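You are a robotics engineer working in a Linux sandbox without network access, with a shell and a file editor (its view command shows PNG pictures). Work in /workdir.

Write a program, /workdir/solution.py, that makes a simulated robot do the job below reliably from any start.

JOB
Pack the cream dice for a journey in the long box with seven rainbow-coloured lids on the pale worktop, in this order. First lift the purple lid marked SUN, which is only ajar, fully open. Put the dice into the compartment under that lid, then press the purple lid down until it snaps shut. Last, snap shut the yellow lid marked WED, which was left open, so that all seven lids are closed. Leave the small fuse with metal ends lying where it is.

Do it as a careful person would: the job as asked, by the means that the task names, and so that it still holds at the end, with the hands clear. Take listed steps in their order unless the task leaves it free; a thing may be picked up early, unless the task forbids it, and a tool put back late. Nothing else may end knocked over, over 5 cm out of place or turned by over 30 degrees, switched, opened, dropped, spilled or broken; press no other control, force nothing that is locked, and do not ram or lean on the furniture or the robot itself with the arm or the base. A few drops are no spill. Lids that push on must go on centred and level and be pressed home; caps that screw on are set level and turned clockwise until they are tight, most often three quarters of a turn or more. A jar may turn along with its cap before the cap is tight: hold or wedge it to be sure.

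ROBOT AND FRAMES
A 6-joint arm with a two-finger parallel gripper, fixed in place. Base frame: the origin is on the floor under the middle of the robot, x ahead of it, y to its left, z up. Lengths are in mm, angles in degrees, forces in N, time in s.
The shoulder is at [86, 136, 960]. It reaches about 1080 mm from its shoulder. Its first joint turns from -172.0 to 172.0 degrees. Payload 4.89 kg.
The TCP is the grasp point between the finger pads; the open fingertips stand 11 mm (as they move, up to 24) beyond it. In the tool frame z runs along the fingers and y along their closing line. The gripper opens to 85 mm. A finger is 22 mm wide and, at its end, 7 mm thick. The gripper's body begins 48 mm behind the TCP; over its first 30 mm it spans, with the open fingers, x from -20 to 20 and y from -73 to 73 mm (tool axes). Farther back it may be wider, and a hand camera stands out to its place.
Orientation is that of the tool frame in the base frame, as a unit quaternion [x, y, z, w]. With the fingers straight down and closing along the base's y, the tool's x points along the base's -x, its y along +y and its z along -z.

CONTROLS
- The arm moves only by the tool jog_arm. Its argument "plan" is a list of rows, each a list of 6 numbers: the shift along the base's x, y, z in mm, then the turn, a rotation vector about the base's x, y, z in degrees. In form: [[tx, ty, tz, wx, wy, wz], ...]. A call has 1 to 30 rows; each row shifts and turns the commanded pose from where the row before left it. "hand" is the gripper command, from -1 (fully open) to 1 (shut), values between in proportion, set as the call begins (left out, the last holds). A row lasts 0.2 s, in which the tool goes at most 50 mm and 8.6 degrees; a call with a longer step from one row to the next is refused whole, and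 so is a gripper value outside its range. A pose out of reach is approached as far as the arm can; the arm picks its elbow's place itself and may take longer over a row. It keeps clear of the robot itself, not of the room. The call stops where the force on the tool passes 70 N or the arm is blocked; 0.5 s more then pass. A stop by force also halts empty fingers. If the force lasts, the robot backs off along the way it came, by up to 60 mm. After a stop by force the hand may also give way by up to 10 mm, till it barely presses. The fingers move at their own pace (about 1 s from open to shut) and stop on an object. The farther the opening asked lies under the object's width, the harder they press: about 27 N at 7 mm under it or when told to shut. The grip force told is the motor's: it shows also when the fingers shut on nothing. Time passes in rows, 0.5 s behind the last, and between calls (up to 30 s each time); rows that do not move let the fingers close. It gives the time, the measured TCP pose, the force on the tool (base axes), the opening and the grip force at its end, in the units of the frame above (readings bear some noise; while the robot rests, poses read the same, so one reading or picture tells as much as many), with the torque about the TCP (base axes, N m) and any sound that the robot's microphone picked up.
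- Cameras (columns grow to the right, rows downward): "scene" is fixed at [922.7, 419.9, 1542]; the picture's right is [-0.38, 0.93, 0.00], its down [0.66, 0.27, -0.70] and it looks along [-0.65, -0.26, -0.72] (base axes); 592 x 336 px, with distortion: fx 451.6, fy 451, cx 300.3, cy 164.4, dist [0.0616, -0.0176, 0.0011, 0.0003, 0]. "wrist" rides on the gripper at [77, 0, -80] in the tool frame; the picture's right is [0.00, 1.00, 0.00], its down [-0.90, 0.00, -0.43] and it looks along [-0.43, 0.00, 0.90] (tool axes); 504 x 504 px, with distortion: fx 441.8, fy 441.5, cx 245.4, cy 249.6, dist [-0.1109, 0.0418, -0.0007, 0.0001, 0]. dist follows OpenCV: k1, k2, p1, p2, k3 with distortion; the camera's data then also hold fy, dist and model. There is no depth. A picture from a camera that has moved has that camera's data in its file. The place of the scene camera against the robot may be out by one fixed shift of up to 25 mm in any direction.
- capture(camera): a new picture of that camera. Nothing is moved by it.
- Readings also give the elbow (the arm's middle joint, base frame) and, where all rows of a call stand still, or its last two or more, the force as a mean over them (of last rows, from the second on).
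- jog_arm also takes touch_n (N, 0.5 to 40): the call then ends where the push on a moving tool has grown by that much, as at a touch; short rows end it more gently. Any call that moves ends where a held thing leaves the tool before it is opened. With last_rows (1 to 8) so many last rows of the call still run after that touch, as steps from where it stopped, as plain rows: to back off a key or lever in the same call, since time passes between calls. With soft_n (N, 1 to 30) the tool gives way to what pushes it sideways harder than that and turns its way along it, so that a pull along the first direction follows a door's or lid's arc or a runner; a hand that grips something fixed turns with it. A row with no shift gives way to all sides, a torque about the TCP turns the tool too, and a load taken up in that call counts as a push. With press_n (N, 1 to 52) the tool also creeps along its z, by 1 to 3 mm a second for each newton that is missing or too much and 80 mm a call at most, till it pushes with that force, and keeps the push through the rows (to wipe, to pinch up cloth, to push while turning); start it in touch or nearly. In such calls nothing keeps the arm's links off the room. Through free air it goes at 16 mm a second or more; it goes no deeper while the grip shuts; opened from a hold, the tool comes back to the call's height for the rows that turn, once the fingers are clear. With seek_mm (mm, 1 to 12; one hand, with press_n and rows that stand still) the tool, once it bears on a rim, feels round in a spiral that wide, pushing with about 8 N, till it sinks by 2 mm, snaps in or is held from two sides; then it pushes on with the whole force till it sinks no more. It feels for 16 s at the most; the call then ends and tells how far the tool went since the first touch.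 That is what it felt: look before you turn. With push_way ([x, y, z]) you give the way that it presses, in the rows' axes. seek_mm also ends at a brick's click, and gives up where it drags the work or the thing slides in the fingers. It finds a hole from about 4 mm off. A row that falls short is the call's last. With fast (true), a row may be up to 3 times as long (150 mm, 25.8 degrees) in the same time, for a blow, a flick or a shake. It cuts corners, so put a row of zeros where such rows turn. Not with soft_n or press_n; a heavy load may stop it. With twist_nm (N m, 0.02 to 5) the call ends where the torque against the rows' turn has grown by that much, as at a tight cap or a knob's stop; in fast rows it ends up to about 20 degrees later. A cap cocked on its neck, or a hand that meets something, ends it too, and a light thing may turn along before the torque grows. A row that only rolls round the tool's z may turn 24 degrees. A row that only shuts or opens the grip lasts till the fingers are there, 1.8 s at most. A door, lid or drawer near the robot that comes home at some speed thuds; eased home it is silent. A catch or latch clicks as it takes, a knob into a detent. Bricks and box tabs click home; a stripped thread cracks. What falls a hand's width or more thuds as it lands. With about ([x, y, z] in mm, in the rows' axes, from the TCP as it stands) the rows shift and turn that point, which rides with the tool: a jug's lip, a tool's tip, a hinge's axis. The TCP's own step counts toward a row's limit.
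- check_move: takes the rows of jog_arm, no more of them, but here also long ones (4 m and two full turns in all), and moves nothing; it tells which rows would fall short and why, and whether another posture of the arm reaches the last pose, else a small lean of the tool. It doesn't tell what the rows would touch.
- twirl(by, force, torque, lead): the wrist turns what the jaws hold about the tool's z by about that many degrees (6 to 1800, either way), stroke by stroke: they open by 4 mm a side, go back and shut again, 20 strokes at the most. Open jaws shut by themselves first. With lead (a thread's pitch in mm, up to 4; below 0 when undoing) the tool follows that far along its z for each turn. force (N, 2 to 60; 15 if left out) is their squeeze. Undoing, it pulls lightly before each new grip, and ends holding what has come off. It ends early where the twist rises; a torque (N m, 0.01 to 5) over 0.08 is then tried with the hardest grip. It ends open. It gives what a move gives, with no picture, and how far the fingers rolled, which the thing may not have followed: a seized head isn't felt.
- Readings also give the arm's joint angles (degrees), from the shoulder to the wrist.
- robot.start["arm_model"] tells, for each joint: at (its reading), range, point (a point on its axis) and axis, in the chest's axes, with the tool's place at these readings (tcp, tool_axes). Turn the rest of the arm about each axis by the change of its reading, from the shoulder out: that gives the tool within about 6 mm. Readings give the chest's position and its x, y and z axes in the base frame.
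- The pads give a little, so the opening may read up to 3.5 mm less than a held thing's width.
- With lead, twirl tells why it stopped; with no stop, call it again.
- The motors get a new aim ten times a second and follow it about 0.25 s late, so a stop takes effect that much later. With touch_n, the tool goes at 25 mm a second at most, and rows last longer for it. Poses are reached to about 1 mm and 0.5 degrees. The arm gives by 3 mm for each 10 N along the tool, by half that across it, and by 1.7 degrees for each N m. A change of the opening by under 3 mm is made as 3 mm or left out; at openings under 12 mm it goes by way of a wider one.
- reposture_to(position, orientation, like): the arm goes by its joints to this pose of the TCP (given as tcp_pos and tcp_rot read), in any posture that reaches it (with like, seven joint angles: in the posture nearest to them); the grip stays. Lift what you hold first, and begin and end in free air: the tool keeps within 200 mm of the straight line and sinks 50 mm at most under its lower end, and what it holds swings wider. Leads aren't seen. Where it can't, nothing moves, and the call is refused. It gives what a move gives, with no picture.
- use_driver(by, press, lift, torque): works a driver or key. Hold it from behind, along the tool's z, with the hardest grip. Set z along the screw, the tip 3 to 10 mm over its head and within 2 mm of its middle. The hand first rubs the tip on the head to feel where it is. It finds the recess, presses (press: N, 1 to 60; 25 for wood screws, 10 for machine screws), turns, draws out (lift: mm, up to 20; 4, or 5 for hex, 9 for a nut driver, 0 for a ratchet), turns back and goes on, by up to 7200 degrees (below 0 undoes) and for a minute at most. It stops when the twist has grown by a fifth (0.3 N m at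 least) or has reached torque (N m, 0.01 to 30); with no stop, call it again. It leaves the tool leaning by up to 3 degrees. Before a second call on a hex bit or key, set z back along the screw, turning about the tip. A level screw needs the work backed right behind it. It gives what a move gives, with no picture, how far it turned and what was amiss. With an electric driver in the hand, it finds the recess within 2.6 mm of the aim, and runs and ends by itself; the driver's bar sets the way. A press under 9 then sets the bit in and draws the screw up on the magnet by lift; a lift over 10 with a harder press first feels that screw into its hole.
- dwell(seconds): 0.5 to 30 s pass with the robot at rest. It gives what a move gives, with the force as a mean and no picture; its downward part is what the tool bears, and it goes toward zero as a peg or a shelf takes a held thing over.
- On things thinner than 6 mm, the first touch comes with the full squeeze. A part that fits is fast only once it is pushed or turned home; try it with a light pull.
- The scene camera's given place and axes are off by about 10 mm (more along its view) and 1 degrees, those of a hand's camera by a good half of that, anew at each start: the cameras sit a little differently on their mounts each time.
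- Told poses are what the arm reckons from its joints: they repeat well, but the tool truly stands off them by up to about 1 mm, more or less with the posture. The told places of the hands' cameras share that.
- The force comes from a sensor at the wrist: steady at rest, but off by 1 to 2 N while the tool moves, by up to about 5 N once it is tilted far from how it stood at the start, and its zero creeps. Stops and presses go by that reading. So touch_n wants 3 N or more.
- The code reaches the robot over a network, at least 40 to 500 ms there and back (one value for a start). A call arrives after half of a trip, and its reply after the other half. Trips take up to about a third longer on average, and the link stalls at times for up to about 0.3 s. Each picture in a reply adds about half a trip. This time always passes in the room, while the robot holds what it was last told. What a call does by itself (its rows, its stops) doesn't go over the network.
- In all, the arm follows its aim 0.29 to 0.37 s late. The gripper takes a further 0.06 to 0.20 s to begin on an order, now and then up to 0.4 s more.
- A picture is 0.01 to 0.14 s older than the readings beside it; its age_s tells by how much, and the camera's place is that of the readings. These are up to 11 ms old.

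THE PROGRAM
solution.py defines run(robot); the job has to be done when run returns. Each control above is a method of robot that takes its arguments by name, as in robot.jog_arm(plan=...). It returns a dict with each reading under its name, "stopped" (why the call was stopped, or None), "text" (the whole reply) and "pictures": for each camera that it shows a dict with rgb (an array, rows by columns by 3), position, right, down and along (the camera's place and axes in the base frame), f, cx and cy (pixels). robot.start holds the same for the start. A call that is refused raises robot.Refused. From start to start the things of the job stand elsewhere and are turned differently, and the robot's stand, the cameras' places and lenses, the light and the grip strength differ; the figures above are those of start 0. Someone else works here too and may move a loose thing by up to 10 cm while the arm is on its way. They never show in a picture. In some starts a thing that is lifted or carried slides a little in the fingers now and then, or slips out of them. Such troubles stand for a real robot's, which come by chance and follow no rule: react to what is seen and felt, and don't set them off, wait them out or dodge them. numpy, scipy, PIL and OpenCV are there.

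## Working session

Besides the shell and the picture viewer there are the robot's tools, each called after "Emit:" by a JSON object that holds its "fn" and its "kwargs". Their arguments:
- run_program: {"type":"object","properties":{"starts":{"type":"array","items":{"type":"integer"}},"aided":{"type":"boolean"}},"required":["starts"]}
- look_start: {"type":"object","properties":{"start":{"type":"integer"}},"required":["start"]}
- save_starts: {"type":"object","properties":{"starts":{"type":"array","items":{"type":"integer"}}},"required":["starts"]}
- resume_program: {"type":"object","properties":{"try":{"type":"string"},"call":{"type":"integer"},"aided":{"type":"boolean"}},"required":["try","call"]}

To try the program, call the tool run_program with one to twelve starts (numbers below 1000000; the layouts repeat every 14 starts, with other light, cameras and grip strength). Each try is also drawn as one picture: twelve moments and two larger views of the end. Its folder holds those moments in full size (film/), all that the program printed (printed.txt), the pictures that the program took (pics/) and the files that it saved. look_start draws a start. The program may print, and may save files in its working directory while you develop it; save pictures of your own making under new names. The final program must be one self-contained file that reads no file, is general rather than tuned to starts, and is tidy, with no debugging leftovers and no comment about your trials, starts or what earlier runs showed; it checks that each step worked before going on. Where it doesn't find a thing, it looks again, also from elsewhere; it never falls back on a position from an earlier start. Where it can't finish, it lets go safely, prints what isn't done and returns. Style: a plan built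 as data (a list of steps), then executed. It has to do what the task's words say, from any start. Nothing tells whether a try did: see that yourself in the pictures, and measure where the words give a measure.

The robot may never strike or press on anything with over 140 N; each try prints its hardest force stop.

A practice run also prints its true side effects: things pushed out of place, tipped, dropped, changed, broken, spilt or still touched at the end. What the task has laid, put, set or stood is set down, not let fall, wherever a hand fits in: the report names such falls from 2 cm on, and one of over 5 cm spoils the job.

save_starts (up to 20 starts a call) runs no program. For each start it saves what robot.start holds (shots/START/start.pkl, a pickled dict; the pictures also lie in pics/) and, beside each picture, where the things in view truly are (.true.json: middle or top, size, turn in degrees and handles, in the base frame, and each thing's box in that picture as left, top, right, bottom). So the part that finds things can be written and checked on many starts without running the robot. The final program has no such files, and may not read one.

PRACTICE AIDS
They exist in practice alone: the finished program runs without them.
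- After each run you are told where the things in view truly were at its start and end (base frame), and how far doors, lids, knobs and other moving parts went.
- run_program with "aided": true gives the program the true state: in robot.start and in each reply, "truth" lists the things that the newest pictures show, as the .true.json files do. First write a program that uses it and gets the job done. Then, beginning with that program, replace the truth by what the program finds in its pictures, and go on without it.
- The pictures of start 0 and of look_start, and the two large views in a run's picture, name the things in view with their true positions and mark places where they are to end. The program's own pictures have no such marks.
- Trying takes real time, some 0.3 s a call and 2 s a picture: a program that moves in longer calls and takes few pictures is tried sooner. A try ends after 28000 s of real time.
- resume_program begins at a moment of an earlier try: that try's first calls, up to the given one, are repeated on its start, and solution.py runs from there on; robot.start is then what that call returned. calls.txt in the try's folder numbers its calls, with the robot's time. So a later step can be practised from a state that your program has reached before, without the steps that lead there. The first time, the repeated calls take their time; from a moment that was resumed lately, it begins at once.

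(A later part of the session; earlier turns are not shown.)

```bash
        """Go through the poses, a row each; tells whether the last was reached without a stop."""
        options = {} if touch is None else {"touch_n": touch}
        if opening is not None:
            options["hand"] = 1 - 2 * opening / STROKE
        rows = [np.r_[b.position - a.position, turn_between(a.axes, b.axes)].tolist()
                for a, b in zip([self.pose, *poses], poses)]
        for first in range(0, len(rows), 30):
            try:
                self.reading = self.robot.jog_arm(plan=rows[first:first + 30], **options)
            except self.robot.Refused as refusal:
                raise Trouble(f"a move was refused ({refusal})") from refusal
            if self.reading["stopped"]:
                return False
        return np.linalg.norm(self.pose.position - poses[-1].position) < 6

    def move(self, pose, opening=None, touch=None, step=45.0):
        if not self.follow(self.way_to(pose, step), opening, touch):
            raise Trouble(f"a move ended early ({self.reading['stopped'] or 'out of reach'})")

    def feel_for(self, pose, force):
        """Go slowly toward pose till the hand meets this force; tells whether it did."""
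        return not self.follow(self.way_to(pose, 3.0), touch=force)

    def settle(self, pose):
        """Take out what the last move has left of the way to pose."""
        for _ in range(3):
            if np.linalg.norm(self.pose.position - pose.position) > 0.5:
                self.move(pose)

    def grip(self, opening):
        self.follow([self.pose], opening)

    def travel(self, pose, opening=None):
        """Go to pose by way of the higher of the two heights."""
        climb_by = pose.position[2] - self.pose.position[2]
        if abs(climb_by) > 30:
            corner = shifted(self.pose, climb_by * Z) if climb_by > 0 else shifted(pose, -climb_by * Z)
            self.move(self.drawn_in(corner), opening)
        self.move(pose, opening)
        if opening is not None and abs(self.opening - opening) > 2:
            self.grip(opening)
E
cat > dev/p5_job.py <<'E'


# ---------------------------------------------------------------- looking and judging

class Workplace:
    """What is known of the things on the worktop, and the means to look at them."""

    def __init__(self, robot):
        self.robot, self.arm = robot, Arm(robot)
        self.home = self.arm.pose
        self.mount, self.cast = np.zeros(6), None
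        self.scene = View(robot.start["pictures"]["scene"])
        camera = View(robot.start["pictures"]["wrist"])
        self.camera = (camera.position - self.home.position) @ self.home.axes
        self.sight = camera.axes[:, 2] @ self.home.axes
        self.box = None
        self.angles = {}        # how far SUN and WED stand open
        self.clutter = []       # views, each with its map of other things
        self.held = None        # the dice's pose in the tool's frame while it is gripped
        self.dice_seen = None   # where the dice was last
        self.picked_from = None
        self.presses = {}       # how often each lid has been pressed

    def see(self):
        picture = self.robot.capture(camera="wrist")["pictures"]["wrist"]
        return View(picture, self.arm.pose, self.arm.opening, self.mount, self.cast)

    def see_scene(self):
        return View(self.robot.capture(camera="scene")["pictures"]["scene"])

    def see_from(self, pose):
        self.rise()
        self.arm.travel(pose, STROKE if self.held is None else None)
        return self.see()

    def look_at(self, target, distance, roll=0.0, least_lean=0.0):
        """Aim the wrist camera at target, with the hand as upright as its reach allows."""
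        for lean in np.arange(least_lean, 55, 2):
            axes = self.arm.leaning(target, lean, roll).axes
            pose = Pose(target - axes @ (self.camera + distance * self.sight), axes)
            if self.arm.posture(pose)[1] > 2 * Arm.SPARE:
                break
        return self.see_from(self.arm.drawn_in(pose))

    def sweep(self, toward):
        """Views of the whole work area, from high up and near the robot."""
        middle = bearing(toward - self.arm.base)
        for swing, (radius, lean) in product((0, 25, -25, 50, -50), ((540, 8), (380, 0))):
            position = self.arm.base + turn(Z * (middle + swing)) @ X * radius
            position[2] = self.home.position[2] + 50
            yield self.see_from(self.arm.leaning(position, lean))

    def rise(self):
        """Lift the hand straight up clear of the lids, if it is lower."""
        missing = self.box.origin[2] + CLEAR_HEIGHT - self.arm.pose.position[2] if self.box else 0
        if missing > 8:
            self.arm.move(self.arm.drawn_in(shifted(self.arm.pose, missing * Z)), step=20)

    def box_hints(self):
        """Rough ideas of where the box stands: as last seen, from the scene camera, from a sweep."""
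        def views():
            yield self.scene
            yield self.see_scene()
            level = self.arm.base[2]
            yield from self.sweep(self.scene.at_height(self.scene.centre, level)[0])
            yield self.see_scene()

        if self.box:
            yield self.box
        for view in views():
            box, likeness = find_box(view, self.home.position[2] - np.arange(120, 460, 25))
            if likeness > 0.55:
                yield box

    def box_in(self, view, near, spread=0.0):
        """The box as this view shows it, on a worktop within spread of near's height; or None."""
        box = None if spread else fit_box(view, near)
        if box is None:
            rough, likeness = find_box(view, near.origin[2] + np.linspace(-spread, spread, 9 if spread else 1))
            box = fit_box(view, rough, (0, 1, 2, 3) if spread else (0, 1, 3)) if likeness > 0.3 else None
        return box

    def locate_box(self, spread=0.0):
        for hint in self.box_hints():
            if not spread:
                hint = Box(*hint.origin[:2], self.box.origin[2], hint.yaw)
            for roll, lean in ((0, 0), (-50, 15)):
                view = self.look_at(hint.to_base((BOX_MIDDLE, 0, LID_TOP)), FAR, roll, lean)
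                box = self.box_in(view, hint, spread)
                if box:
                    self.box = box
                    return view
        raise Trouble("the box wasn't found")

    def inspect(self, u, count):
        """Close views of the box around u from several sides, which all show it in one place."""
        views = []
        for roll, lean in ((-40, 0), (40, 0), (0, 12), (-75, 12), (75, 12), (0, 0)):
            view = self.look_at(self.box.to_base((u, 0, LID_TOP)), NEAR, roll, lean)
            box = self.box_in(view, self.box)
            if box is None:
                self.locate_box()
                views = []
                continue
            views = views + [view] if box.gap_to(self.box, u) < 3 else [view]
            self.box = box
            if len(views) == count:
                return views
        raise Trouble("the box couldn't be measured")

    def check_box(self, view, u):
        """Follow the box by a view taken at work on it; it must still stand about where it stood."""
        box = fit_box(view, self.box)
        in_sight = view.shows(view.project(self.box.to_base(lid_edges(SHUT_LIDS)[0]))).sum() > 35
        if box is None and in_sight or box and box.gap_to(self.box, u) > 3:
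            raise Trouble("the box isn't where it was")
        self.box = box or self.box

    def measure_lid(self, lid):
        views = self.inspect(np.clip(lid.u, BOX_MIDDLE, -30), 2)
        angle = lid_angle(views, self.box, lid)
        if angle is None:
            raise Trouble(f"the {lid.name} lid wasn't seen")
        self.angles[lid] = angle
        return views

    def dice_views(self):
        """Views that may show the dice: where it was last, where the scene camera suggests, then all over."""
        if self.dice_seen is not None:
            yield self.look_at(self.dice_seen, FAR)
        for scene in (self.scene, None):
            for dice, likeness in find_dice(scene or self.see_scene(), self.box)[:2]:
                if likeness > 0.4 and np.linalg.norm(dice.position - self.arm.base) < 1050:
                    yield self.look_at(dice.position, FAR)
        yield self.look_at(self.box.to_base((BOX_MIDDLE, 0, 0)), FAR)
        yield from self.sweep(self.box.origin)

    def locate_dice(self):
        """The dice's pose, borne out by views from two sides."""
        for first in self.dice_views():
            for dice, likeness in find_dice(first, self.box)[:2]:
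                if likeness > 0.42:
                    second = self.look_at(dice.position, FAR - 20, -45, 14)
                    dice, _ = fit_dice([first, second], dice.position, 5)
                    if min(dice_likeness(v, dice.position[None], dice.axes[None])[0] for v in (first, second)) > 0.4:
                        self.clutter += [(view, clutter(view, self.box)) for view in (first, second)]
                        self.dice_seen = dice.position
                        return dice
        raise Trouble("the dice wasn't found")

    def obstacles(self, handled=None):
        """Points on the box's top and on its open lids, but for the lid that is being handled."""
        points = [grid(np.linspace(MON.u - 13, 13, 16), (-23, -8, 8, 21), [LID_TOP])]
        for lid, angle in self.angles.items():
            if lid is not handled:
                points.append(lid_points(lid, angle, grid((-12, 0, 12), np.linspace(10, TAB_END, 5), [0])))
        return self.box.to_base(np.vstack(points))

    def risk(self, poses, opening, obstacles):
        """A cost for poses of the hand: out of reach, too near the box or the worktop, or over other things."""
        poses = Pose(*map(np.array, zip(*poses)))
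        roll, spare = self.arm.posture(poses)
        strain = max(Arm.SPARE - spare.min(), 0) + max(np.abs(roll).max() - Arm.MOST_ROLL, 0)
        blocks = hand_blocks(opening)
        local = ((obstacles - poses.position[:, None]) @ poses.axes)[:, :, None]
        gaps = np.maximum(blocks[:, 0] - local, local - blocks[:, 1]).max(-1).min((0, 1))
        crowding = np.maximum(BLOCK_MARGINS - gaps, 0).max()
        points = poses.position[:, None] + np.vstack([corners(b) for b in blocks]) @ poses.axes.transpose(0, 2, 1)
        lowness = max(self.box.origin[2] + 50 - points[:, :16, 2].min(), 0)
        points[..., 2] = self.box.origin[2] + 15
        over_things = np.max([sample(things, view.project(points), mode="constant") for view, things in self.clutter], 0)
        return 30 * strain + 10 * crowding + 5 * lowness + 150 * over_things.mean(1).max()


# ---------------------------------------------------------------- the steps

def survey(place):
    """Find the box and calibrate the wrist camera on it."""
    views, boxes = [place.locate_box(spread=90)], [place.box]
    for roll, lean in ((-50, 0), (50, 0), (0, 24), (-20, 12), (70, 20), (-70, 20)):
        view = place.look_at(place.box.to_base((-60, 0, LID_TOP)), NEAR, roll, lean)
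        box = place.box_in(view, place.box, spread=30)
        if box:
            place.box = box
            views.append(view)
            boxes.append(box)
        if len(views) == 5:
            break
    if len(views) < 4:
        raise Trouble("too few pictures showed the box")
    mount, box, misfit = calibrate(views, boxes)
    if misfit > 1.5:
        raise Trouble("the pictures don't agree on where the box stands")
    place.mount, place.box, place.cast = mount, box, np.median([view.cast for view in views], 0)
    place.clutter = [(view, clutter(view, box)) for view in views]
    angles = {lid: lid_angle(views[1:], box, lid) for lid in (SUN, WED)}
    place.angles = {lid: angle for lid, angle in angles.items() if angle is not None}
    in_scene, likeness = find_box(place.scene, box.origin[2] + np.array([-10, 10]))
    if likeness > 0.55 and in_scene.gap_to(box, BOX_MIDDLE) < 80:
        place.scene.position = place.scene.position + np.subtract(*(b.to_base(BOX_MIDDLE * X) for b in (box, in_scene)))


def box_is_known(place):
    return len(place.angles) == 2


def swing_lid(place, lid, end, side, best_lean):
    """Swing a lid to the angle end with the side of the shut fingers, from its top (side 1) or underside (-1)."""
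    arm, start = place.arm, place.angles[lid]

    def approach(axes):
        away = side * (lid_points(lid, start, Z) - lid_points(lid, start, 0 * Z))
        away = place.box.axes @ unit(np.maximum(away, (-1, -1, 0)))
        beside = shifted(lid_contact(place.box, lid, start, axes, side), 7 * away)
        return shifted(beside, -45 * axes[:, 2]), beside

    def cost(axes):
        across, along = np.degrees(np.arcsin([axes[:, 2] @ place.box.v, axes[:, 2] @ place.box.u]))
        poses = [*approach(axes), *(lid_contact(place.box, lid, a, axes, side) for a in np.linspace(start, end, 3))]
        poses.append(shifted(poses[-1], 45 * Z))
        return (place.risk(poses, 0, obstacles) + abs(across - best_lean) + 2 * max(best_lean - 12 - across, 0)
                + abs(along) + abs(arm.posture(poses[0])[0]) / 12)

    obstacles = place.obstacles(handled=lid)
    options = grid(place.box.yaw + np.array([-90, 90]), np.arange(-30, 31, 6), np.arange(-36, 37, 6))
    axes = min((hand_axes(*option) for option in options), key=cost)
    place.rise()
    arm.travel(approach(axes)[0], opening=0)
    place.check_box(place.see(), lid.u)
    arm.move(approach(axes)[0])
    arm.move(approach(axes)[1], touch=4, step=8)
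    place.check_box(place.see(), lid.u)
    arm.settle(approach(axes)[1])
    angles = np.linspace(start, end, int(abs(end - start) / 5) + 2)
    arc = [lid_contact(place.box, lid, angle, axes, side) for angle in angles]
    arm.follow(arm.way_to(arc[0], 4) + arc[1:], touch=15)
    return axes


def open_lid(place, lid):
    if place.angles[lid] < 12:
        raise Trouble(f"the {lid.name} lid is down too far to get a finger under it")
    swing_lid(place, lid, FULLY_OPEN + 2, side=-1, best_lean=18)


def lid_is_open(place, lid):
    place.measure_lid(lid)
    return place.angles[lid] > FULLY_OPEN - 6


def shut_lid(place, lid):
    """Swing the lid down, then press it home; harder each time that it has to be done again."""
    axes = swing_lid(place, lid, 10, side=1, best_lean=6)
    force = (12, 24, 42)[min(place.presses.get(lid, 0), 2)]
    place.presses[lid] = place.presses.get(lid, 0) + 1
    home = lid_contact(place.box, lid, 0, axes, side=1)
    place.arm.feel_for(shifted(home, -(4 + 0.4 * force) * Z), force)


def lid_is_shut(place, lid):
    views = place.measure_lid(lid)
    gap = lid_gap(views, place.box, lid)
    return place.angles[lid] < 8 and gap is not None and gap < 1.2


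def pose_over_compartment(place, axes, held, height):
    """The pose that holds the dice over the SUN compartment with its underside at this height."""
    lower_part = held.position - 4 * held.axes[:, 2]
    return Pose(place.box.to_base((0, -3, height + DICE / 2 - 4)) - axes @ lower_part, axes)


def choose_hold(place, pitches):
    """How to hold the hand over the compartment: (heading against the box, tilt, pitch).

    Best is upright, closing along the box, as the fingers then centre the dice where there is least room.
    Pitch leaves the dice level; tilt doesn't."""
    def cost(option):
        heading, tilt, pitch = option
        axes = hand_axes(place.box.yaw + heading, tilt, pitch)
        poses = [pose_over_compartment(place, axes, dice_in_grip(pitch), height) for height in (RIM + 1, 40, 65)]
        return (place.risk(poses, DICE + 5, obstacles) + 30 * (heading % 180 == 0) + 2 * abs(tilt)
                + 0.4 * abs(pitch) + abs(place.arm.posture(poses[0])[0]) / 12)

    obstacles = place.obstacles()
    return min(grid((0, 90, 180, 270), np.arange(-16, 17, 4), pitches), key=cost)


def pick_dice(place):
    arm = place.arm
    dice = place.locate_dice()
    heading, tilt, pitch = choose_hold(place, np.arange(-36, 37, 6))
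    held, obstacles = dice_in_grip(pitch), place.obstacles()
    final_roll = arm.posture(Pose(place.box.origin, hand_axes(place.box.yaw + heading, tilt, pitch)))[0]

    def grasp(yaw, height=0.0):
        axes = hand_axes(yaw, 0, pitch)
        return Pose(dice.position + height * Z - axes @ held.position, axes)

    def cost(yaw):
        roll = arm.posture(grasp(yaw))[0]
        return (place.risk([grasp(yaw), grasp(yaw, 75)], PICK_OPENING, obstacles)
                + abs(roll) / 12 + abs(roll - final_roll) / 30)

    yaw = min(bearing(dice.axes[:, 0]) + np.arange(0, 360, 90), key=cost)
    arm.travel(grasp(yaw, 75), PICK_OPENING)
    for height in (22, 0, None):
        seen, likeness = fit_dice([place.see()], dice.position, 6)
        if likeness < 0.45 or height is None and np.linalg.norm(seen.position - dice.position) > 4:
            raise Trouble("the dice isn't where it was")
        dice, yaw = seen, yaw + wrap(bearing(seen.axes[:, 0]) - yaw, 90)
        if height is not None:
            arm.move(grasp(yaw, height), touch=4, step=8)
    arm.grip(0)
    if not has_dice(place):
        arm.grip(PICK_OPENING)
        raise Trouble("the fingers didn't get the dice")
    place.held, place.picked_from = held, arm.pose


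def has_dice(place):
    return DICE - 5 < place.arm.opening < DICE + 3


def carry_dice(place, axes):
    """Carry the dice low, round the open lids and not over the open WED compartment, to over its own."""
    arm, box, held = place.arm, place.box, place.held
    obstacles = np.vstack([place.obstacles(), box.to_base(grid(WED.u + np.array([-8, 8]), (-15, 0, 15), (45, 60)))])
    obstacles = np.vstack([obstacles, obstacles + 11 * Z])

    def route(height, u, v):
        end = pose_over_compartment(place, axes, held, height)
        underside = (arm.pose.position + arm.pose.axes @ held.position)[2] - DICE / 2
        start = arm.drawn_in(shifted(arm.pose, (box.origin[2] + height - underside) * Z))
        via = np.append(box.to_base((u, v, 0))[:2], end.position[2])
        legs = np.linalg.norm([via - start.position, end.position - via], axis=1)
        via_axes = arm.between(start, end, [legs[0] / legs.sum()])[0].axes
        return [start, Pose(via, via_axes), end], legs.sum()

    def cost(option):
        (start, via, end), length = route(*option)
        poses = [p for leg in ((start, via), (via, end)) for p in arm.between(*leg, np.linspace(0, 1, 25))]
        return place.risk(poses, DICE + 8, obstacles) + length / 12 + option[0]

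    option = min(grid((42, 82), (-210, -160, -52, 0, 55), (-65, -35, 0, 85)), key=cost)
    for pose in route(*option)[0] + [pose_over_compartment(place, axes, held, 42)]:
        arm.move(pose, step=25)
        if not has_dice(place):
            raise Trouble("the dice has slipped out of the fingers")


def lower_dice(place, axes):
    """Lower the dice into the compartment till the fingers are just over the box, and let go of it."""
    arm = place.arm
    for height in (RIM + 7, RIM + 5):
        view = place.see()
        place.check_box(view, SUN.u)
        held, likeness = fit_held_dice(view, arm.pose, place.held)
        if likeness > 0.5 and np.linalg.norm(held.position - place.held.position) > 2.5:
            place.held = held
        over = pose_over_compartment(place, axes, place.held, height)
        arm.move(over, touch=4, step=6)
    arm.settle(over)

    def room_left():
        pads = arm.pose.position + pad_corners(DICE) @ axes.T
        return pads[:, 2].min() - place.box.origin[2] - (LID_TOP if abs(axes[:, 1] @ place.box.u) > 0.7 else RIM)

    touched = arm.feel_for(shifted(over, (1 - room_left()) * Z), 3)
    if not has_dice(place):
        raise Trouble("the dice has slipped out of the fingers")
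    underside = place.box.to_box(arm.pose.position + axes @ place.held.position)[2] - DICE / 2
    if touched and room_left() > 2.5 and underside > RIM - 5:
        raise Trouble("the dice met the rim")
    arm.grip(arm.opening + 5)
    place.held, place.dice_seen = None, place.box.origin


def pack_dice(place):
    if place.held is None:
        pick_dice(place)
    pitch = np.degrees(np.arcsin(place.picked_from.axes[2, 0]))
    heading, tilt, pitch = choose_hold(place, [pitch])
    axes = hand_axes(place.box.yaw + heading, tilt, pitch)
    try:
        carry_dice(place, axes)
        lower_dice(place, axes)
    except Trouble:
        place.arm.grip(0)
        if not has_dice(place):
            place.held, place.dice_seen = None, np.append(place.arm.pose.position[:2], place.box.origin[2])
        raise


def dice_is_packed(place):
    views = place.inspect(-25, 1 if place.held else 2)
    if place.held:
        return False
    dice, likeness = fit_dice(views, place.box.to_base((0, 0, FLOOR + DICE / 2)), 10, free_height=True)
    u, v, z = place.box.to_box(dice.position)
    return likeness > 0.55 and abs(u) < 5 and abs(v) < 13 and z + DICE / 2 < RIM + 4


def withdraw(place):
    """Set the dice back down if it is still held, and take the hand up and away from the box."""
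    arm = place.arm
    place.rise()
    if place.held:
        arm.travel(shifted(place.picked_from, 20 * Z))
        arm.feel_for(shifted(place.picked_from, -2 * Z), 3)
        arm.grip(PICK_OPENING)
        place.held = None
        place.rise()
    above = np.append(arm.pose.position[:2], max(place.home.position[2], arm.pose.position[2]))
    arm.move(arm.drawn_in(Pose(above, arm.pose.axes)))


def look_over(place):
    """Shut again whichever of the two lids no longer is."""
    for lid in (SUN, WED):
        if place.angles[lid] >= 8:
            shut_lid(place, lid)


def all_lids_are_shut(place):
    views = place.inspect(BOX_MIDDLE, 2)
    for lid in (SUN, WED):
        place.angles[lid] = lid_angle(views, place.box, lid) or 0.0
    gaps = [lid_gap(views, place.box, lid) for lid in LIDS]
    return max(place.angles.values()) < 8 and all(gap is None or gap < 1.5 for gap in gaps)


# ---------------------------------------------------------------- the plan

Step = namedtuple("Step", "aim action check arguments tries")
PLAN = [
    Step("find the box and its lids", survey, box_is_known, (), 4),
    Step("lift the SUN lid fully open", open_lid, lid_is_open, (SUN,), 4),
    Step("put the dice into the SUN compartment", pack_dice, dice_is_packed, (), 8),
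    Step("snap the SUN lid shut", shut_lid, lid_is_shut, (SUN,), 4),
    Step("snap the WED lid shut", shut_lid, lid_is_shut, (WED,), 4),
    Step("have all seven lids shut", look_over, all_lids_are_shut, (), 2),
]


def attempt(function, place, *arguments):
    """The function's result; None, with a word on it, where it ran into trouble."""
    try:
        return function(place, *arguments)
    except Trouble as trouble:
        print(f"Trouble: {trouble}.")
        return None


def carry_out(step, place):
    for _ in range(step.tries):
        attempt(step.action, place, *step.arguments)
        if attempt(step.check, place, *step.arguments):
            return True
    return False


def run(robot):
    place = Workplace(robot)
    for index, step in enumerate(PLAN):
        if not carry_out(step, place):
            print("Not done: " + "; ".join(later.aim for later in PLAN[index:]) + ".")
            break
        print(f"Done: {step.aim}.")
    attempt(withdraw, place)
E
python3 - <<'E'
s=open('/workdir/dev/p1_base.py').read()
s=s.replace('''    def gap_to(self, other):
        ends = [(0, 0, 0), (MON.u, 0, 0)]
        return np.linalg.norm(self.to_base(ends) - other.to_base(ends), axis=1).max()
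''','''    def gap_to(self, other, u):
        """How far the two boxes lie apart around u."""
        points = [(u - 20, 0, 0), (u + 20, 0, 0)]
        return np.linalg.norm(self.to_base(points) - other.to_base(points), axis=1).max()
''')
s=s.replace('''PAD_HALF_WIDTH, PAD_THICKNESS = 11.0, 6.6
''','''PAD_HALF_WIDTH, PAD_THICKNESS = 11.0, 6.6
BLOCK_MARGINS = np.array([14, 14, 3, 3, 3, 3, 10, 10, 10, 10])    # the room wanted round each of hand_blocks
''',1)
open('/workdir/dev/p1_base.py','w').write(s)
E
cat > dev/trace.py <<'E'


# ==== development trace (not part of the final program)
import time as _time
np.set_printoptions(precision=1, suppress=True, linewidth=170)
_T = {}
def _true_box():
    A, B = [], []
    for k, d in enumerate(['Monday','Tuesday','Wednesday','Thursday','Friday','Saturday','Sunday']):
        t = _T.get(f'morning pill box {d} lid')
        if t:
            u=26*(k-6); th=np.radians(t['now']); c,s=np.cos(th),np.sin(th)
            A+=[(u,21),(u,21-22*c+1*s),(u,21-44*c)]; B+=[t['pivot'][:2],t['centre'][:2],t['handles'][0][:2]]
    if 'pill box' in _T: A.append((0,0));B.append(_T['pill box']['top'][:2])
    if 'morning pill box' in _T: A.append((-78,0));B.append(_T['morning pill box']['centre'][:2])
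    if len(A)<4: return None
    a=np.array(A,float)@[1,1j]; b=np.array(B,float)@[1,1j]
    r=np.sum((b-b.mean())*np.conj(a-a.mean())); r/=abs(r); o=b.mean()-r*a.mean()
    return Box(o.real,o.imag,910,np.degrees(np.angle(r)))
_log=[]
def _wrap_all():
    g=globals()
    see=Workplace.see
    def see2(self):
        r=self.robot.capture(camera="wrist"); pic=r["pictures"]["wrist"]
        _T.clear(); _T.update({t['name']:t for t in r.get('truth') or []})
        _log.append(dict(pic=pic,pose=tuple(self.arm.pose),w=self.arm.opening,mount=self.mount,cast=self.cast,box=self.box and self.box.parameters,truth=r.get('truth'),held=self.held and tuple(self.held)))
        tb=_true_box(); d=_T.get('wooden dice'); p=self.arm.pose
        print(f' pic {len(_log)-1} t={self.arm.reading["t"]}', p.position, 'roll,spare',np.array(self.arm.posture(p)), 'lean',round(np.degrees(np.arccos(min(1,-p.axes[2,2])))),
              'boxerr', tb and self.box and np.r_[tb.to_box(self.box.origin),wrap(self.box.yaw-tb.yaw)], 'dice', d and (d['centre'], tb and tb.to_box(np.array(d['centre'])), self.held and (np.array(d['centre'])-p.position)@p.axes),
              [(_T.get(f'morning pill box {n} lid') or {}).get('now') for n in('Sunday','Wednesday')])
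        return View(pic, self.arm.pose, self.arm.opening, self.mount, self.cast)
    Workplace.see=see2
    fol=Arm.follow
    def fol2(self,poses,opening=None,touch=None):
        r=fol(self,poses,opening,touch); l=self.reading
        extra=[x for x in l['text'].split('\n') if x and not x.startswith(('t:','tcp_','wrist_','gripper_w','grip_f','joint','elbow','chest','mean force'))]
        if not r or touch or extra: print('   move',len(poses),'touch',touch,r,self.pose.position,'err',self.pose.position-poses[-1].position,'F',l['wrist_force'],'w',l['gripper_width'],extra)
        return r
    Arm.follow=fol2
    def show(name,f):
        fn=g[name]
        def w(*a,**k):
            r=fn(*a,**k); print('   ',name,f(r,a)); return r
        g[name]=w
    show('calibrate',lambda r,a:(r[0],r[1].parameters,round(r[2],2)))
    show('lid_angle',lambda r,a:(a[2].name,r))
    show('lid_gap',lambda r,a:(a[2].name,r and round(r,2)))
    show('choose_hold',lambda r,a:r)
    show('fit_held_dice',lambda r,a:(r[0].position,a[2].position,round(r[1],2)))
    show('find_dice',lambda r,a:[(d.position,round(l,2)) for d,l in r[:3]])
    show('find_box',lambda r,a:(r[0] and r[0].parameters,round(r[1],2)))
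    fd=g['fit_dice']
    def fd2(*a,**k):
        import sys
        r=fd(*a,**k)
        if sys._getframe(1).f_code.co_name!='find_dice': print('    fit_dice',r[0].position,round(bearing(r[0].axes[:,0])),round(r[1],2))
        return r
    g['fit_dice']=fd2
    fb=g['fit_box']
    def fb2(*a,**k):
        r=fb(*a,**k)
        if r is None: print('    fit_box None')
        return r
    g['fit_box']=fb2
_wrap_all()
_run=run
def run(robot):
    import pickle,contextlib,sys,io
    class Tee(io.StringIO):
        def write(s,x):
            if x.startswith(('Trouble','Not done')): sys.__dict__['_o'].write(x+'\n')
            return super().write(x)
    sys._o=sys.stdout; buf=Tee()
    try:
        with contextlib.redirect_stdout(buf): _run(robot)
    finally:
        open('trace.txt','w').write(buf.getvalue()); pickle.dump(_log,open('log.pkl','wb'))
E
cat > dev/build.py <<'E'
import sys
parts=['p1_base','p2_vision','p3_dice','p4_arm','p5_job']+(['trace'] if 'trace' in sys.argv else [])
s=''
for p in parts:
    s=(s.rstrip('\n')+'\n\n\n' if s else '')+open(f'/workdir/dev/{p}.py').read().lstrip('\n')
open('/workdir/solution.py','w').write(s); print(len(s.split('\n')),'lines')
E
python3 dev/build.py trace && python3 -c "
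import sys; sys.path.insert(0,'/workdir'); import solution as s, numpy as np
for p in (0,30,-30): print(s.dice_in_grip(p).position, s.hand_axes(0,0,p)[:,2], np.degrees(np.arcsin(s.hand_axes(40,0,p)[2,0])))
b=s.Box(0,0,0,0)
for t in (35,75,127): print(s.lid_contact(b,s.SUN,t,s.hand_axes(90,0,18),-1).position)
for t in (125,90,10,0): print(s.lid_contact(b,s.SUN,t,s.hand_axes(90,0,6),1).position)
"
```

```text
1178 lines
[ 0.   0.  25.2] [ 0.  0. -1.] 0.0
[-5.8  0.  26.7] [ 0.5  0.  -0.9] 29.999999999999996
[ 5.8  0.  26.7] [-0.5  0.  -0.9] -29.999999999999996
[ -0.  -31.   58.7]
[-0.  -6.5 78.4]
[-0.  25.8 72.1]
[-0.  58.8 72.9]
[-0.  33.  85.2]
[-0.  -7.  56.9]
[-0.  -8.  50.4]
```

Emit:
{"fn": "run_program", "kwargs": {"starts": [0,11,8], "aided": true}}

```text
start 0: the program ran to its end; ended at 317 s after 164 calls; force stops 0; side effects: none; picture: runs/009_start0/film.png
truly, at the start (base frame, mm): morning pill box Sunday lid middle [562.0, 406.0, 947.0], turned to 35.0 degrees (shut 0.0, open 125.0); wooden dice middle [371.0, 277.0, 919.0], turned -56.0 degrees; pill box top [565.0, 404.0, 912.0], turned 51.0 degrees; morning pill box Wednesday lid middle [477.0, 341.0, 954.0], turned to 110.0 degrees (shut 0.0, open 125.0); morning pill box Monday lid middle [468.0, 281.0, 934.0], turned to -0.0 degrees (shut 0.0, open 125.0); morning pill box Tuesday lid middle [484.0, 302.0, 934.0], turned to -0.0 degrees (shut 0.0, open 125.0); morning pill box Thursday lid middle [517.0, 342.0, 934.0], turned to -0.0 degrees (shut 0.0, open 125.0); morning pill box middle [516.0, 343.0, 921.0], turned 51.0 degrees; morning pill box Friday lid middle [533.0, 363.0, 934.0], turned to -0.0 degrees (shut 0.0, open 125.0); morning pill box Saturday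 lid middle [549.0, 383.0, 934.0], turned to -0.0 degrees (shut 0.0, open 125.0)
truly, at the end (base frame, mm): morning pill box Sunday lid middle [568.0, 402.0, 934.0], turned to -0.0 degrees (shut 0.0, open 125.0); wooden dice middle [626.0, 302.0, 919.0], turned -166.0 degrees; pill box top [567.0, 402.0, 912.0], turned 51.0 degrees; morning pill box Wednesday lid middle [478.0, 341.0, 954.0], turned to 110.1 degrees (shut 0.0, open 125.0); morning pill box Friday lid middle [535.0, 362.0, 934.0], turned to -0.0 degrees (shut 0.0, open 125.0); morning pill box Saturday lid middle [551.0, 382.0, 934.0], turned to -0.0 degrees (shut 0.0, open 125.0); morning pill box Thursday lid middle [518.0, 341.0, 934.0], turned to -0.0 degrees (shut 0.0, open 125.0); morning pill box Tuesday lid middle [485.0, 301.0, 934.0], turned to -0.0 degrees (shut 0.0, open 125.0); morning pill box middle [517.0, 342.0, 921.0], turned 51.0 degrees; morning pill box Monday lid middle [469.0, 281.0, 934.0], turned to -0.0 degrees (shut 0.0, open 125.0); thirteen amp fuse middle [420.0, 480.0, 913.0], turned -90.0 degrees
truly, parts that move: morning pill box Sunday lid turns from 0 (shut) to 125 (open) degrees: 35 at the start, -0 to 125 on the way, -0 at the end; morning pill box Wednesday lid turns from 0 (shut) to 125 (open) degrees: 110 at the start, 110 to 110.1 on the way, 110.1 at the end; morning pill box Monday lid turns from 0 (shut) to 125 (open) degrees: -0 at the start, -0 to -0 on the way, -0 at the end; morning pill box Tuesday lid turns from 0 (shut) to 125 (open) degrees: -0 at the start, -0 to -0 on the way, -0 at the end; morning pill box Thursday lid turns from 0 (shut) to 125 (open) degrees: -0 at the start, -0 to -0 on the way, -0 at the end; morning pill box Friday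 lid turns from 0 (shut) to 125 (open) degrees: -0 at the start, -0 to -0 on the way, -0 at the end; morning pill box Saturday lid turns from 0 (shut) to 125 (open) degrees: -0 at the start, -0 to -0 on the way, -0 at the end; kitchen drawer unit top drawer slides from 0 (shut) to 500 (open) mm: 0 at the start, 0 to 0 on the way, 0 at the end
Trouble: the box isn't where it was.
Trouble: a move ended early (stopped in row 1: the force on the tool changed by as much as was asked; the commanded pose now lies on the row's line, as far along as the tool got).
Trouble: the dice met the rim.
Trouble: the dice met the rim.
Trouble: the dice met the rim.
Trouble: a move ended early (stopped in row 13: the held thing left the tool; the commanded pose is now the measured one).
Trouble: the dice met the rim.
Trouble: the dice met the rim.
Not done: put the dice into the SUN compartment; snap the SUN lid shut; snap the WED lid shut; have all seven lids shut.

start 11: the program ran to its end; ended at 515 s after 331 calls; force stops 0; side effects: none; picture: runs/009_start11/film.png
truly, at the start (base frame, mm): morning pill box Sunday lid middle [804.0, 610.0, 947.0], turned to 35.0 degrees (shut 0.0, open 125.0); wooden dice middle [585.0, 579.0, 919.0], turned 170.0 degrees; pill box top [803.0, 607.0, 912.0], turned -8.0 degrees; morning pill box Wednesday lid middle [704.0, 649.0, 954.0], turned to 110.0 degrees (shut 0.0, open 125.0)
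truly, at the end (base frame, mm): morning pill box Sunday lid middle [808.0, 643.0, 951.0], turned to 125.0 degrees (shut 0.0, open 125.0); wooden dice middle [803.0, 604.0, 923.0], turned 175.0 degrees; pill box top [804.0, 609.0, 912.0], turned -7.0 degrees; morning pill box Wednesday lid middle [704.0, 650.0, 954.0], turned to 110.0 degrees (shut 0.0, open 125.0); morning pill box Thursday lid middle [726.0, 617.0, 934.0], turned to -0.0 degrees (shut 0.0, open 125.0); morning pill box Friday lid middle [752.0, 614.0, 934.0], turned to -0.0 degrees (shut 0.0, open 125.0); morning pill box Saturday lid middle [778.0, 611.0, 934.0], turned to -0.0 degrees (shut 0.0, open 125.0); morning pill box Tuesday lid middle [675.0, 623.0, 934.0], turned to -0.0 degrees (shut 0.0, open 125.0); morning pill box Monday lid middle [649.0, 626.0, 934.0], turned to -0.0 degrees (shut 0.0, open 125.0); morning pill box middle [727.0, 618.0, 921.0], turned -7.0 degrees; kettle middle [946.0, 792.0, 1024.0], turned 110.0 degrees; thirteen amp fuse middle [470.0, 580.0, 913.0], turned -90.0 degrees; kettle base middle [956.0, 763.0, 921.0], turned 110.0 degrees; filter jug funnel middle [453.0, 833.0, 1065.0], turned -78.0 degrees; filter jug middle [460.0, 805.0, 985.0], turned -78.0 degrees
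truly, parts that move: morning pill box Sunday lid turns from 0 (shut) to 125 (open) degrees: 35 at the start, 35 to 125 on the way, 125 at the end; morning pill box Wednesday lid turns from 0 (shut) to 125 (open) degrees: 110 at the start, 110 to 110 on the way, 110 at the end; morning pill box Monday lid turns from 0 (shut) to 125 (open) degrees: -0 at the start, -0 to -0 on the way, -0 at the end; morning pill box Tuesday lid turns from 0 (shut) to 125 (open) degrees: -0 at the start, -0 to -0 on the way, -0 at the end; morning pill box Thursday lid turns from 0 (shut) to 125 (open) degrees: -0 at the start, -0 to -0 on the way, -0 at the end; morning pill box Friday lid turns from 0 (shut) to 125 (open) degrees: -0 at the start, -0 to -0 on the way, -0 at the end; morning pill box Saturday lid turns from 0 (shut) to 125 (open) degrees: -0 at the start, -0 to -0 on the way, -0 at the end; kitchen sink tap spout turns from 0 (shut) to 60 (open) degrees: 0 at the start, 0 to 0 on the way, 0 at the end
Trouble: the box isn't where it was.
Trouble: a move ended early (out of reach).
Trouble: a move ended early (out of reach).
Trouble: a move ended early (out of reach).
Trouble: a move ended early (out of reach).
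Trouble: a move ended early (out of reach).
Trouble: a move ended early (out of reach).
Not done: put the dice into the SUN compartment; snap the SUN lid shut; snap the WED lid shut; have all seven lids shut.

start 8: the program ran to its end; ended at 195 s after 106 calls; force stops 0; side effects: none; picture: runs/009_start8/film.png
truly, at the start (base frame, mm): morning pill box Sunday lid middle [626.0, 529.0, 947.0], turned to 35.0 degrees (shut 0.0, open 125.0); wooden dice middle [367.0, 490.0, 919.0], turned -13.0 degrees; pill box top [629.0, 531.0, 912.0], turned 126.0 degrees; morning pill box Wednesday lid middle [667.0, 430.0, 954.0], turned to 110.0 degrees (shut 0.0, open 125.0); thirteen amp fuse middle [520.0, 580.0, 913.0], turned -90.0 degrees; washing-up sponge middle [370.0, 670.0, 926.0]; morning pill box Saturday lid middle [645.0, 510.0, 934.0], turned to -0.0 degrees (shut 0.0, open 125.0); morning pill box Friday lid middle [660.0, 489.0, 934.0], turned to -0.0 degrees (shut 0.0, open 125.0); morning pill box Thursday lid middle [676.0, 468.0, 934.0], turned to -0.0 degrees (shut 0.0, open 125.0); morning pill box middle [675.0, 468.0, 921.0], turned 126.0 degrees; morning pill box Tuesday lid middle [707.0, 427.0, 934.0], turned to -0.0 degrees (shut 0.0, open 125.0); morning pill box Monday lid middle [722.0, 406.0, 934.0], turned to -0.0 degrees (shut 0.0, open 125.0)
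truly, at the end (base frame, mm): morning pill box Sunday lid middle [600.0, 509.0, 951.0], turned to 125.0 degrees (shut 0.0, open 125.0); wooden dice middle [303.0, 433.0, 919.0], turned -13.0 degrees; pill box top [627.0, 530.0, 912.0], turned 127.0 degrees; morning pill box Wednesday lid middle [666.0, 429.0, 954.0], turned to 110.0 degrees (shut 0.0, open 125.0); morning pill box Saturday lid middle [644.0, 510.0, 934.0], turned to -0.0 degrees (shut 0.0, open 125.0); morning pill box Friday lid middle [659.0, 489.0, 934.0], turned to -0.0 degrees (shut 0.0, open 125.0); morning pill box Thursday lid middle [675.0, 468.0, 934.0], turned to -0.0 degrees (shut 0.0, open 125.0); morning pill box middle [674.0, 467.0, 921.0], turned 127.0 degrees; morning pill box Tuesday lid middle [706.0, 426.0, 934.0], turned to -0.0 degrees (shut 0.0, open 125.0); morning pill box Monday lid middle [722.0, 406.0, 934.0], turned to -0.0 degrees (shut 0.0, open 125.0); thirteen amp fuse middle [520.0, 580.0, 913.0], turned -90.0 degrees; filter jug funnel middle [520.0, 800.0, 1065.0], turned -90.0 degrees; filter jug middle [520.0, 772.0, 985.0], turned -90.0 degrees; washing-up sponge middle [370.0, 670.0, 926.0]
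truly, parts that move: morning pill box Sunday lid turns from 0 (shut) to 125 (open) degrees: 35 at the start, 35 to 125 on the way, 125 at the end; morning pill box Wednesday lid turns from 0 (shut) to 125 (open) degrees: 110 at the start, 110 to 110 on the way, 110 at the end; morning pill box Saturday lid turns from 0 (shut) to 125 (open) degrees: -0 at the start, -0 to -0 on the way, -0 at the end; morning pill box Friday lid turns from 0 (shut) to 125 (open) degrees: -0 at the start, -0 to -0 on the way, -0 at the end; morning pill box Thursday lid turns from 0 (shut) to 125 (open) degrees: -0 at the start, -0 to -0 on the way, -0 at the end; morning pill box Tuesday lid turns from 0 (shut) to 125 (open) degrees: -0 at the start, -0 to -0 on the way, -0 at the end; morning pill box Monday lid turns from 0 (shut) to 125 (open) degrees: -0 at the start, -0 to -0 on the way, -0 at the end; kitchen drawer unit top drawer slides from 0 (shut) to 500 (open) mm: 0 at the start, 0 to 0 on the way, 0 at the end
Trouble: the dice isn't where it was.
Trouble: a move ended early (out of reach).
Trouble: a move ended early (out of reach).
Trouble: a move ended early (out of reach).
Trouble: a move ended early (out of reach).
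Trouble: a move ended early (out of reach).
Trouble: a move ended early (out of reach).
Trouble: a move ended early (out of reach).
Not done: put the dice into the SUN compartment; snap the SUN lid shut; snap the WED lid shut; have all seven lids shut.
```

```bash
cd /workdir && cut -c1-260 runs/009_start0/trace.txt | sed 's/array//g' | head -90
```

```text
    find_box (([562.3, 423.6, 922.7,  53.3]), 0.91)
 pic 0 t=4.5 [ 429.8  321.3 1229.9] roll,spare [  0.2 184.4] lean 0 boxerr None dice ([371.0, 277.0, 919.0], ([-220.1,   72.1,    9. ]), None) [35.0, 110.0]
    find_box (([568.8, 402.6, 902.4,  50.7]), 0.99)
 pic 1 t=10.7 [ 523.8  349.6 1032.7] roll,spare [-50.8 255.8] lean 0 boxerr [-2.   0.2  0.2 -0.5] dice ([371.0, 277.0, 919.0], ([-220.1,   72.1,    9. ]), None) [35.0, 110.0]
    find_box (([565.2, 403.1, 901.1,  49.1]), 0.99)
 pic 2 t=16.4 [ 518.6  359.7 1034. ] roll,spare [ 50.8 253.9] lean 0 boxerr [-2.6  1.9  2.1 -0.5] dice ([371.0, 277.0, 919.0], ([-220.1,   72.1,    9. ]), None) [35.0, 110.0]
    find_box (([564.9, 405.4, 903.6,  50.3]), 0.98)
 pic 3 t=20.5 [ 485.1  340.4 1023.1] roll,spare [ -0.1 400.3] lean 24 boxerr [ 1.5  1.3  2.3 -0.4] dice ([371.0, 277.0, 919.0], ([-220.1,   72.1,    9. ]), None) [35.0, 110.0]
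    find_box (([557.7, 404.8, 912.5,  52.7]), 0.99)
 pic 4 t=23.4 [ 501.9  346.2 1029.2] roll,spare [-20.3 327.7] lean 12 boxerr [-0.5  2.7  0.9 -0.7] dice ([371.0, 277.0, 919.0], ([-220.1,   72.1,    9. ]), None) [35.0, 110.0]
    find_box (([564.3, 407.9, 901.9,  53.3]), 0.94)
    calibrate (([-5.3, -1.1,  2.3, -0.2,  0.8, -0.7]), ([563.7, 403.7, 909.6,  51.7]), np.float64(0.54))
    lid_angle ('SUN', 35.0)
    lid_angle ('WED', 109.0)
    find_box (([563. , 424.1, 924.7,  53.3]), 0.91)
Done: find the box and its lids.
 pic 5 t=29.7 [ 604.   371.6 1010.3] roll,spare [ 54.2 170.1] lean 18 boxerr [-0.8  0.7 -0.4  0.4] dice ([371.0, 277.0, 919.0], ([-220.1,   72.1,    9. ]), None) [35.0, 110.0]
   move 9 touch 4 True [592.6 380.1 968.4] err [-0.3  0.2  0.1] F [-0.4, -0.4, 0.5] w 0.0 []
 pic 6 t=34.5 [592.6 380.1 968.4] roll,spare [ 54.9 194.9] lean 18 boxerr [-1.4  1.  -0.4  0.4] dice ([371.0, 277.0, 919.0], ([-220.1,   72.1,    9. ]), None) [35.0, 110.0]
   move 22 touch 15 True [542.9 419.5 981.5] err [-0.1 -0.3 -0.2] F [-0.4, -1.4, 0.5] w 0.0 []
 pic 7 t=48.4 [ 542.6  374.5 1030.8] roll,spare [-40.4 229.9] lean 0 boxerr [-1.1 -1.2 -0.4 -0.4] dice ([371.0, 277.0, 919.0], ([-219.2,   73. ,    9. ]), None) [125.0, 110.0]
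 pic 8 t=53.0 [ 537.3  382.8 1031.3] roll,spare [ 40.6 228.3] lean 0 boxerr [-0.7  0.9 -0.4  0.4] dice ([371.0, 277.0, 919.0], ([-219.2,   73. ,    9. ]), None) [125.0, 110.0]
    lid_angle ('SUN', 123.0)
Done: lift the SUN lid fully open.
    find_dice [(([371.1, 280.4, 918.6]), 0.6), (([ 517.5, -396.9,  918.6]), 0.44), (([ 515.7, -398.8,  918.6]), 0.44)]
 pic 9 t=59.2 [ 283.7  243.  1199.7] roll,spare [ -0.2 294.3] lean 0 boxerr [-0.8  0.8 -0.4  0.4] dice ([371.0, 277.0, 919.0], ([-219.2,   73. ,    9. ]), None) [125.0, 110.0]
    find_dice [(([370.1, 276.8, 918.6]), 0.97), (([370.1, 276.7, 918.6]), 0.97), (([734. , 253.3, 918.6]), 0.39)]
 pic 10 t=64.5 [ 281.   172.7 1158.6] roll,spare [-62.3 399.2] lean 14 boxerr [-0.8  0.8 -0.4  0.4] dice ([371.0, 277.0, 919.0], ([-219.2,   73. ,    9. ]), None) [125.0, 110.0]
    fit_dice [369.9 276.5 918.6] 36 1.01
    choose_hold [90.  0.  0.]
 pic 11 t=73.5 [ 370.   276.3 1019. ] roll,spare [ 77.5 396.7] lean 0 boxerr [-0.8  0.8 -0.4  0.4] dice ([371.0, 277.0, 919.0], ([-219.2,   73. ,    9. ]), None) [125.0, 110.0]
    fit_dice [370.  276.5 918.6] 35 1.05
   move 10 touch 4 True [370.5 276.2 965.2] err [ 0.5 -0.3 -0.6] F [-0.4, 0.0, -0.2] w 32.3 []
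 pic 12 t=77.5 [370.5 276.2 965.2] roll,spare [ 77.6 433.7] lean 0 boxerr [-0.8  0.8 -0.4  0.4] dice ([371.0, 277.0, 919.0], ([-219.2,   73. ,    9. ]), None) [125.0, 110.0]
    fit_dice [370.2 276.9 918.6] 36 1.09
   move 5 touch 4 True [370.4 277.1 944.1] err [0.2 0.2 0.3] F [0.1, -0.5, -0.3] w 32.3 []
 pic 13 t=80.1 [370.4 277.1 944.1] roll,spare [ 77.2 446.5] lean 0 boxerr [-0.8  0.8 -0.4  0.4] dice ([371.0, 277.0, 919.0], ([-219.2,   73. ,    9. ]), None) [125.0, 110.0]
    fit_dice [370.3 276.7 918.6] 35 1.11
    choose_hold [90.   0.   0.1]
 pic 14 t=91.9 [563.9 403.7 986.1] roll,spare [ 63.8 220.6] lean 0 boxerr [-0.6  6.1 -0.4  2.1] dice ([564.0, 404.0, 958.0], ([-0.4,  3.5, 48. ]), ([-0.1,  0.4, 28.1])) [25.9, 110.0]
Trouble: the box isn't where it was.
 pic 15 t=100.2 [ 544.   379.3 1030.9] roll,spare [-40.1 226.4] lean 0 boxerr [-0.6  6.1 -0.4  2.1] dice ([545.0, 380.0, 1003.0], ([-31. ,   2.9,  93. ]), ([-1.1, -0.7, 27.9])) [25.9, 110.0]
    choose_hold [90.   0.   0.1]
 pic 16 t=110.1 [568.4 400.2 985.4] roll,spare [ 65.4 220.2] lean 0 boxerr [-1.1  0.5 -0.4  0.4] dice ([569.0, 400.0, 958.0], ([-0.4, -3.1, 48. ]), ([-0.6,  0.2, 27.4])) [21.0, 110.0]
    fit_held_dice (([ 2.2,  0. , 25.4]), ([ 0. ,  0. , 25.2]), 1.35)
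   move 4 touch 4 True [567.5 399.6 973.2] err [-0.7 -0.6  0.4] F [0.2, 0.3, -0.1] w 18.0 []
 pic 17 t=112.3 [567.5 399.6 973.2] roll,spare [ 64.9 228.8] lean 0 boxerr [-0.8  0.7 -0.4  0.3] dice ([569.0, 400.0, 945.0], ([-0.5, -3.1, 35. ]), ([-0.9,  1.1, 28.2])) [-0.0, 110.0]
    fit_held_dice (([ 2. ,  0. , 26.1]), ([ 0. ,  0. , 25.2]), 1.43)
   move 1 touch 4 False [568.5 400.  972.1] err [ 0.3 -0.1  1.3] F [0.4, -0.4, 0.0] w 18.0 ["stopped in row 1: the force on the tool changed by as much as was asked; the commanded pose now lies on the row's line, as far along as the tool got"]
Trouble: a move ended early (stopped in row 1: the force on the tool changed by as much as was asked; the commanded pose now lies on the row's line, as far along as the tool got).
 pic 18 t=122.4 [ 546.9  377.  1031.3] roll,spare [-40.5 226.5] lean 0 boxerr [-0.9  0.5 -0.4  0.3] dice ([547.0, 378.0, 1004.0], ([-31.4,  -0.1,  94. ]), ([-0.8,  0.3, 27.3])) [-0.0, 110.1]
    choose_hold [90.   0.   0.1]
 pic 19 t=132.4 [567.6 400.1 986.2] roll,spare [ 65.3 221.3] lean 0 boxerr [-1.1  0.6 -0.4  0.4] dice ([568.0, 400.0, 959.0], ([-1.1, -2.4, 49. ]), ([-0.4,  0.1, 27.2])) [-0.0, 110.1]
    fit_held_dice (([ 1. ,  0. , 26.5]), ([ 0. ,  0. , 25.2]), 1.36)
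   move 4 touch 4 True [568.2 400.3 972.5] err [-0.  -0.  -0.3] F [0.3, -0.1, 0.0] w 18.0 []
 pic 20 t=134.8 [568.2 400.3 972.5] roll,spare [ 65.3 226.7] lean 0 boxerr [-0.7  0.7 -0.4  0.3] dice ([569.0, 400.0, 945.0], ([-0.5, -3.1, 35. ]), ([-0.8,  0.2, 27.5])) [-0.0, 110.1]
    fit_held_dice (([ 0.4,  0. , 27.4]), ([ 0. ,  0. , 25.2]), 1.43)
   move 1 touch 4 True [568.5 399.9 972.3] err [ 0.4 -0.1  1.5] F [-0.2, 1.0, 3.3] w 18.0 []
   move 7 touch 3 False [568.4 399.9 972.3] err [ 0.3 -0.1 13.7] F [0.5, 0.1, 1.2] w 18.0 ["stopped in row 3: the force on the tool changed by as much as was asked; the commanded pose now lies on the row's line, as far along as the tool got"]
Trouble: the dice met the rim.
 pic 21 t=149.7 [ 547.5  376.9 1031. ] roll,spare [-40.2 223.6] lean 0 boxerr [-1.1  0.6 -0.4  0.2] dice ([548.0, 378.0, 1004.0], ([-30.8,  -0.9,  94. ]), ([-1.4, -0.2, 27. ])) [-0.0, 110.1]
    choose_hold [90.   0.   0.1]
 pic 22 t=159.9 [567.8 399.6 986.3] roll,spare [ 64.9 220.5] lean 0 boxerr [-1.   0.5 -0.4  0.3] dice ([568.0, 400.0, 959.0], ([-1.1, -2.4, 49. ]), ([ 0.1,  0.5, 27.3])) [-0.0, 110.1]
    fit_held_dice (([-0.7,  0. , 29.1]), ([ 0. ,  0. , 25.2]), 1.38)
   move 3 touch 4 True [567.9 401.1 976.3] err [ 0.4  0.7 -0.3] F [-0.3, -0.2, 0.4] w 18.0 []
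 pic 23 t=162.4 [567.9 401.1 976.3] roll,spare [ 65.5 225.4] lean 0 boxerr [-1.1  0.5 -0.4  0.2] dice ([569.0, 401.0, 949.0], ([ 0.3, -2.5, 39. ]), ([-1. ,  0.5, 27.3])) [-0.0, 110.1]
    fit_held_dice (([ 0.4,  0. , 28.2]), ([-0.7,  0. , 29.1]), 1.36)
   move 1 touch 4 True [567.3 400.1 974.6] err [-0.4 -0.3 -0. ] F [0.1, 0.0, 0.3] w 18.0 []
   move 7 touch 3 False [567.6 400.4 972.2] err [-0.1 -0.  11.6] F [0.3, 0.1, 0.4] w 18.0 ["stopped in row 4: the force on the tool changed by as much as was asked; the commanded pose now lies on the row's line, as far along as the tool got"]
Trouble: the dice met the rim.
 pic 24 t=177.7 [ 547.6  376.2 1031.2] roll,spare [-40.6 226.5] lean 0 boxerr [-1.   0.3 -0.4  0.2] dice ([548.0, 377.0, 1003.0], ([-31.6,  -1.5,  93. ]), ([-0.8, -0.1, 28.2])) [-0.0, 110.1]
    choose_hold [90.   0.   0.1]
 pic 25 t=187.8 [567.8 400.7 989.6] roll,spare [ 65.6 217.3] lean 0 boxerr [-0.9  0.6 -0.4  0.3] dice ([568.0, 401.0, 961.0], ([-0.4, -1.8, 51. ]), ([-0. ,  0.5, 28.6])) [-0.0, 110.1]
    fit_held_dice (([-0.2,  0. , 29.9]), ([-0.7,  0. , 29.1]), 1.41)
   move 4 touch 4 True [567.7 400.5 976.7] err [ 0.2 -0.1  0.1] F [0.3, 0.0, -0.2] w 18.0 []
 pic 26 t=190.2 [567.7 400.5 976.7] roll,spare [ 65.3 226.2] lean 0 boxerr [-1.   0.6 -0.4  0.2] dice ([568.0, 401.0, 947.0], ([-0.4, -1.8, 37. ]), ([-0.1,  0.4, 29.7])) [-0.0, 110.1]
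    fit_held_dice (([ 1.4,  0. , 29.1]), ([-0.7,  0. , 29.1]), 1.42)
   move 1 touch 4 True [567.7 400.9 974.4] err [ 0.1  0.2 -0.2] F [0.3, 0.0, -0.5] w 18.0 []
   move 8 touch 3 False [567.5 401.4 973.7] err [-0.1  0.7 13.5] F [0.4, -0.6, 0.5] w 18.0 ["stopped in row 4: the force on the tool changed by as much as was asked; the commanded pose now lies on the row's line, as far along as the tool got"]
Trouble: the dice met the rim.
 pic 27 t=201.5 [ 547.2  376.7 1031.2] roll,spare [-40.2 226.5] lean 0 boxerr [-0.9  0.6 -0.4  0.2] dice ([548.0, 378.0, 1002.0], ([-30.8,  -0.9,  92. ]), ([-1.4, -0.2, 29.2])) [-0.0, 110.1]
    choose_hold [90.   0.   0.1]
   move 19 touch None False [560.2 394.5 989.7] err [-5.7 -7.5  0.1] F [0.0, -0.4, -0.2] w 0.0 ['stopped in row 13: the held thing left the tool; the commanded pose is now the measured one']
Trouble: a move ended early (stopped in row 13: the held thing left the tool; the commanded pose is now the measured one).
 pic 28 t=213.8 [ 547.3  377.2 1031.2] roll,spare [-40.2 225.6] lean 0 boxerr [-0.9  0.5 -0.4  0.3] dice ([628.0, 302.0, 919.0], ([ -39. , -110.9,    9. ]), None) [-0.0, 110.1]
 pic 29 t=218.4 [ 545.   383.6 1031.8] roll,spare [ 40.4 222.7] lean 0 boxerr [-1.   0.4 -0.4  0.3] dice ([628.0, 302.0, 919.0], ([ -39. , -110.9,    9. ]), None) [-0.0, 110.1]
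    fit_dice [583.6 415.6 929.5] 93 0.09
 pic 30 t=223.8 [ 475.2  352.7 1191.1] roll,spare [ -0.3 177.9] lean 0 boxerr [-1.   0.8 -0.4  0.2] dice ([628.0, 302.0, 919.0], ([ -39. , -110.9,    9. ]), None) [-0.0, 110.1]
    find_dice [(([627.5, 302.1, 918.6]), 0.56), (([627.5, 302.1, 918.6]), 0.56), (([627.5, 302.2, 918.6]), 0.56)]
 pic 31 t=228.8 [ 526.   210.1 1159.9] roll,spare [-52.7 287.1] lean 14 boxerr [-1.   0.8 -0.4  0.2] dice ([628.0, 302.0, 919.0], ([ -39. , -110.9,    9. ]), None) [-0.0, 110.1]
```

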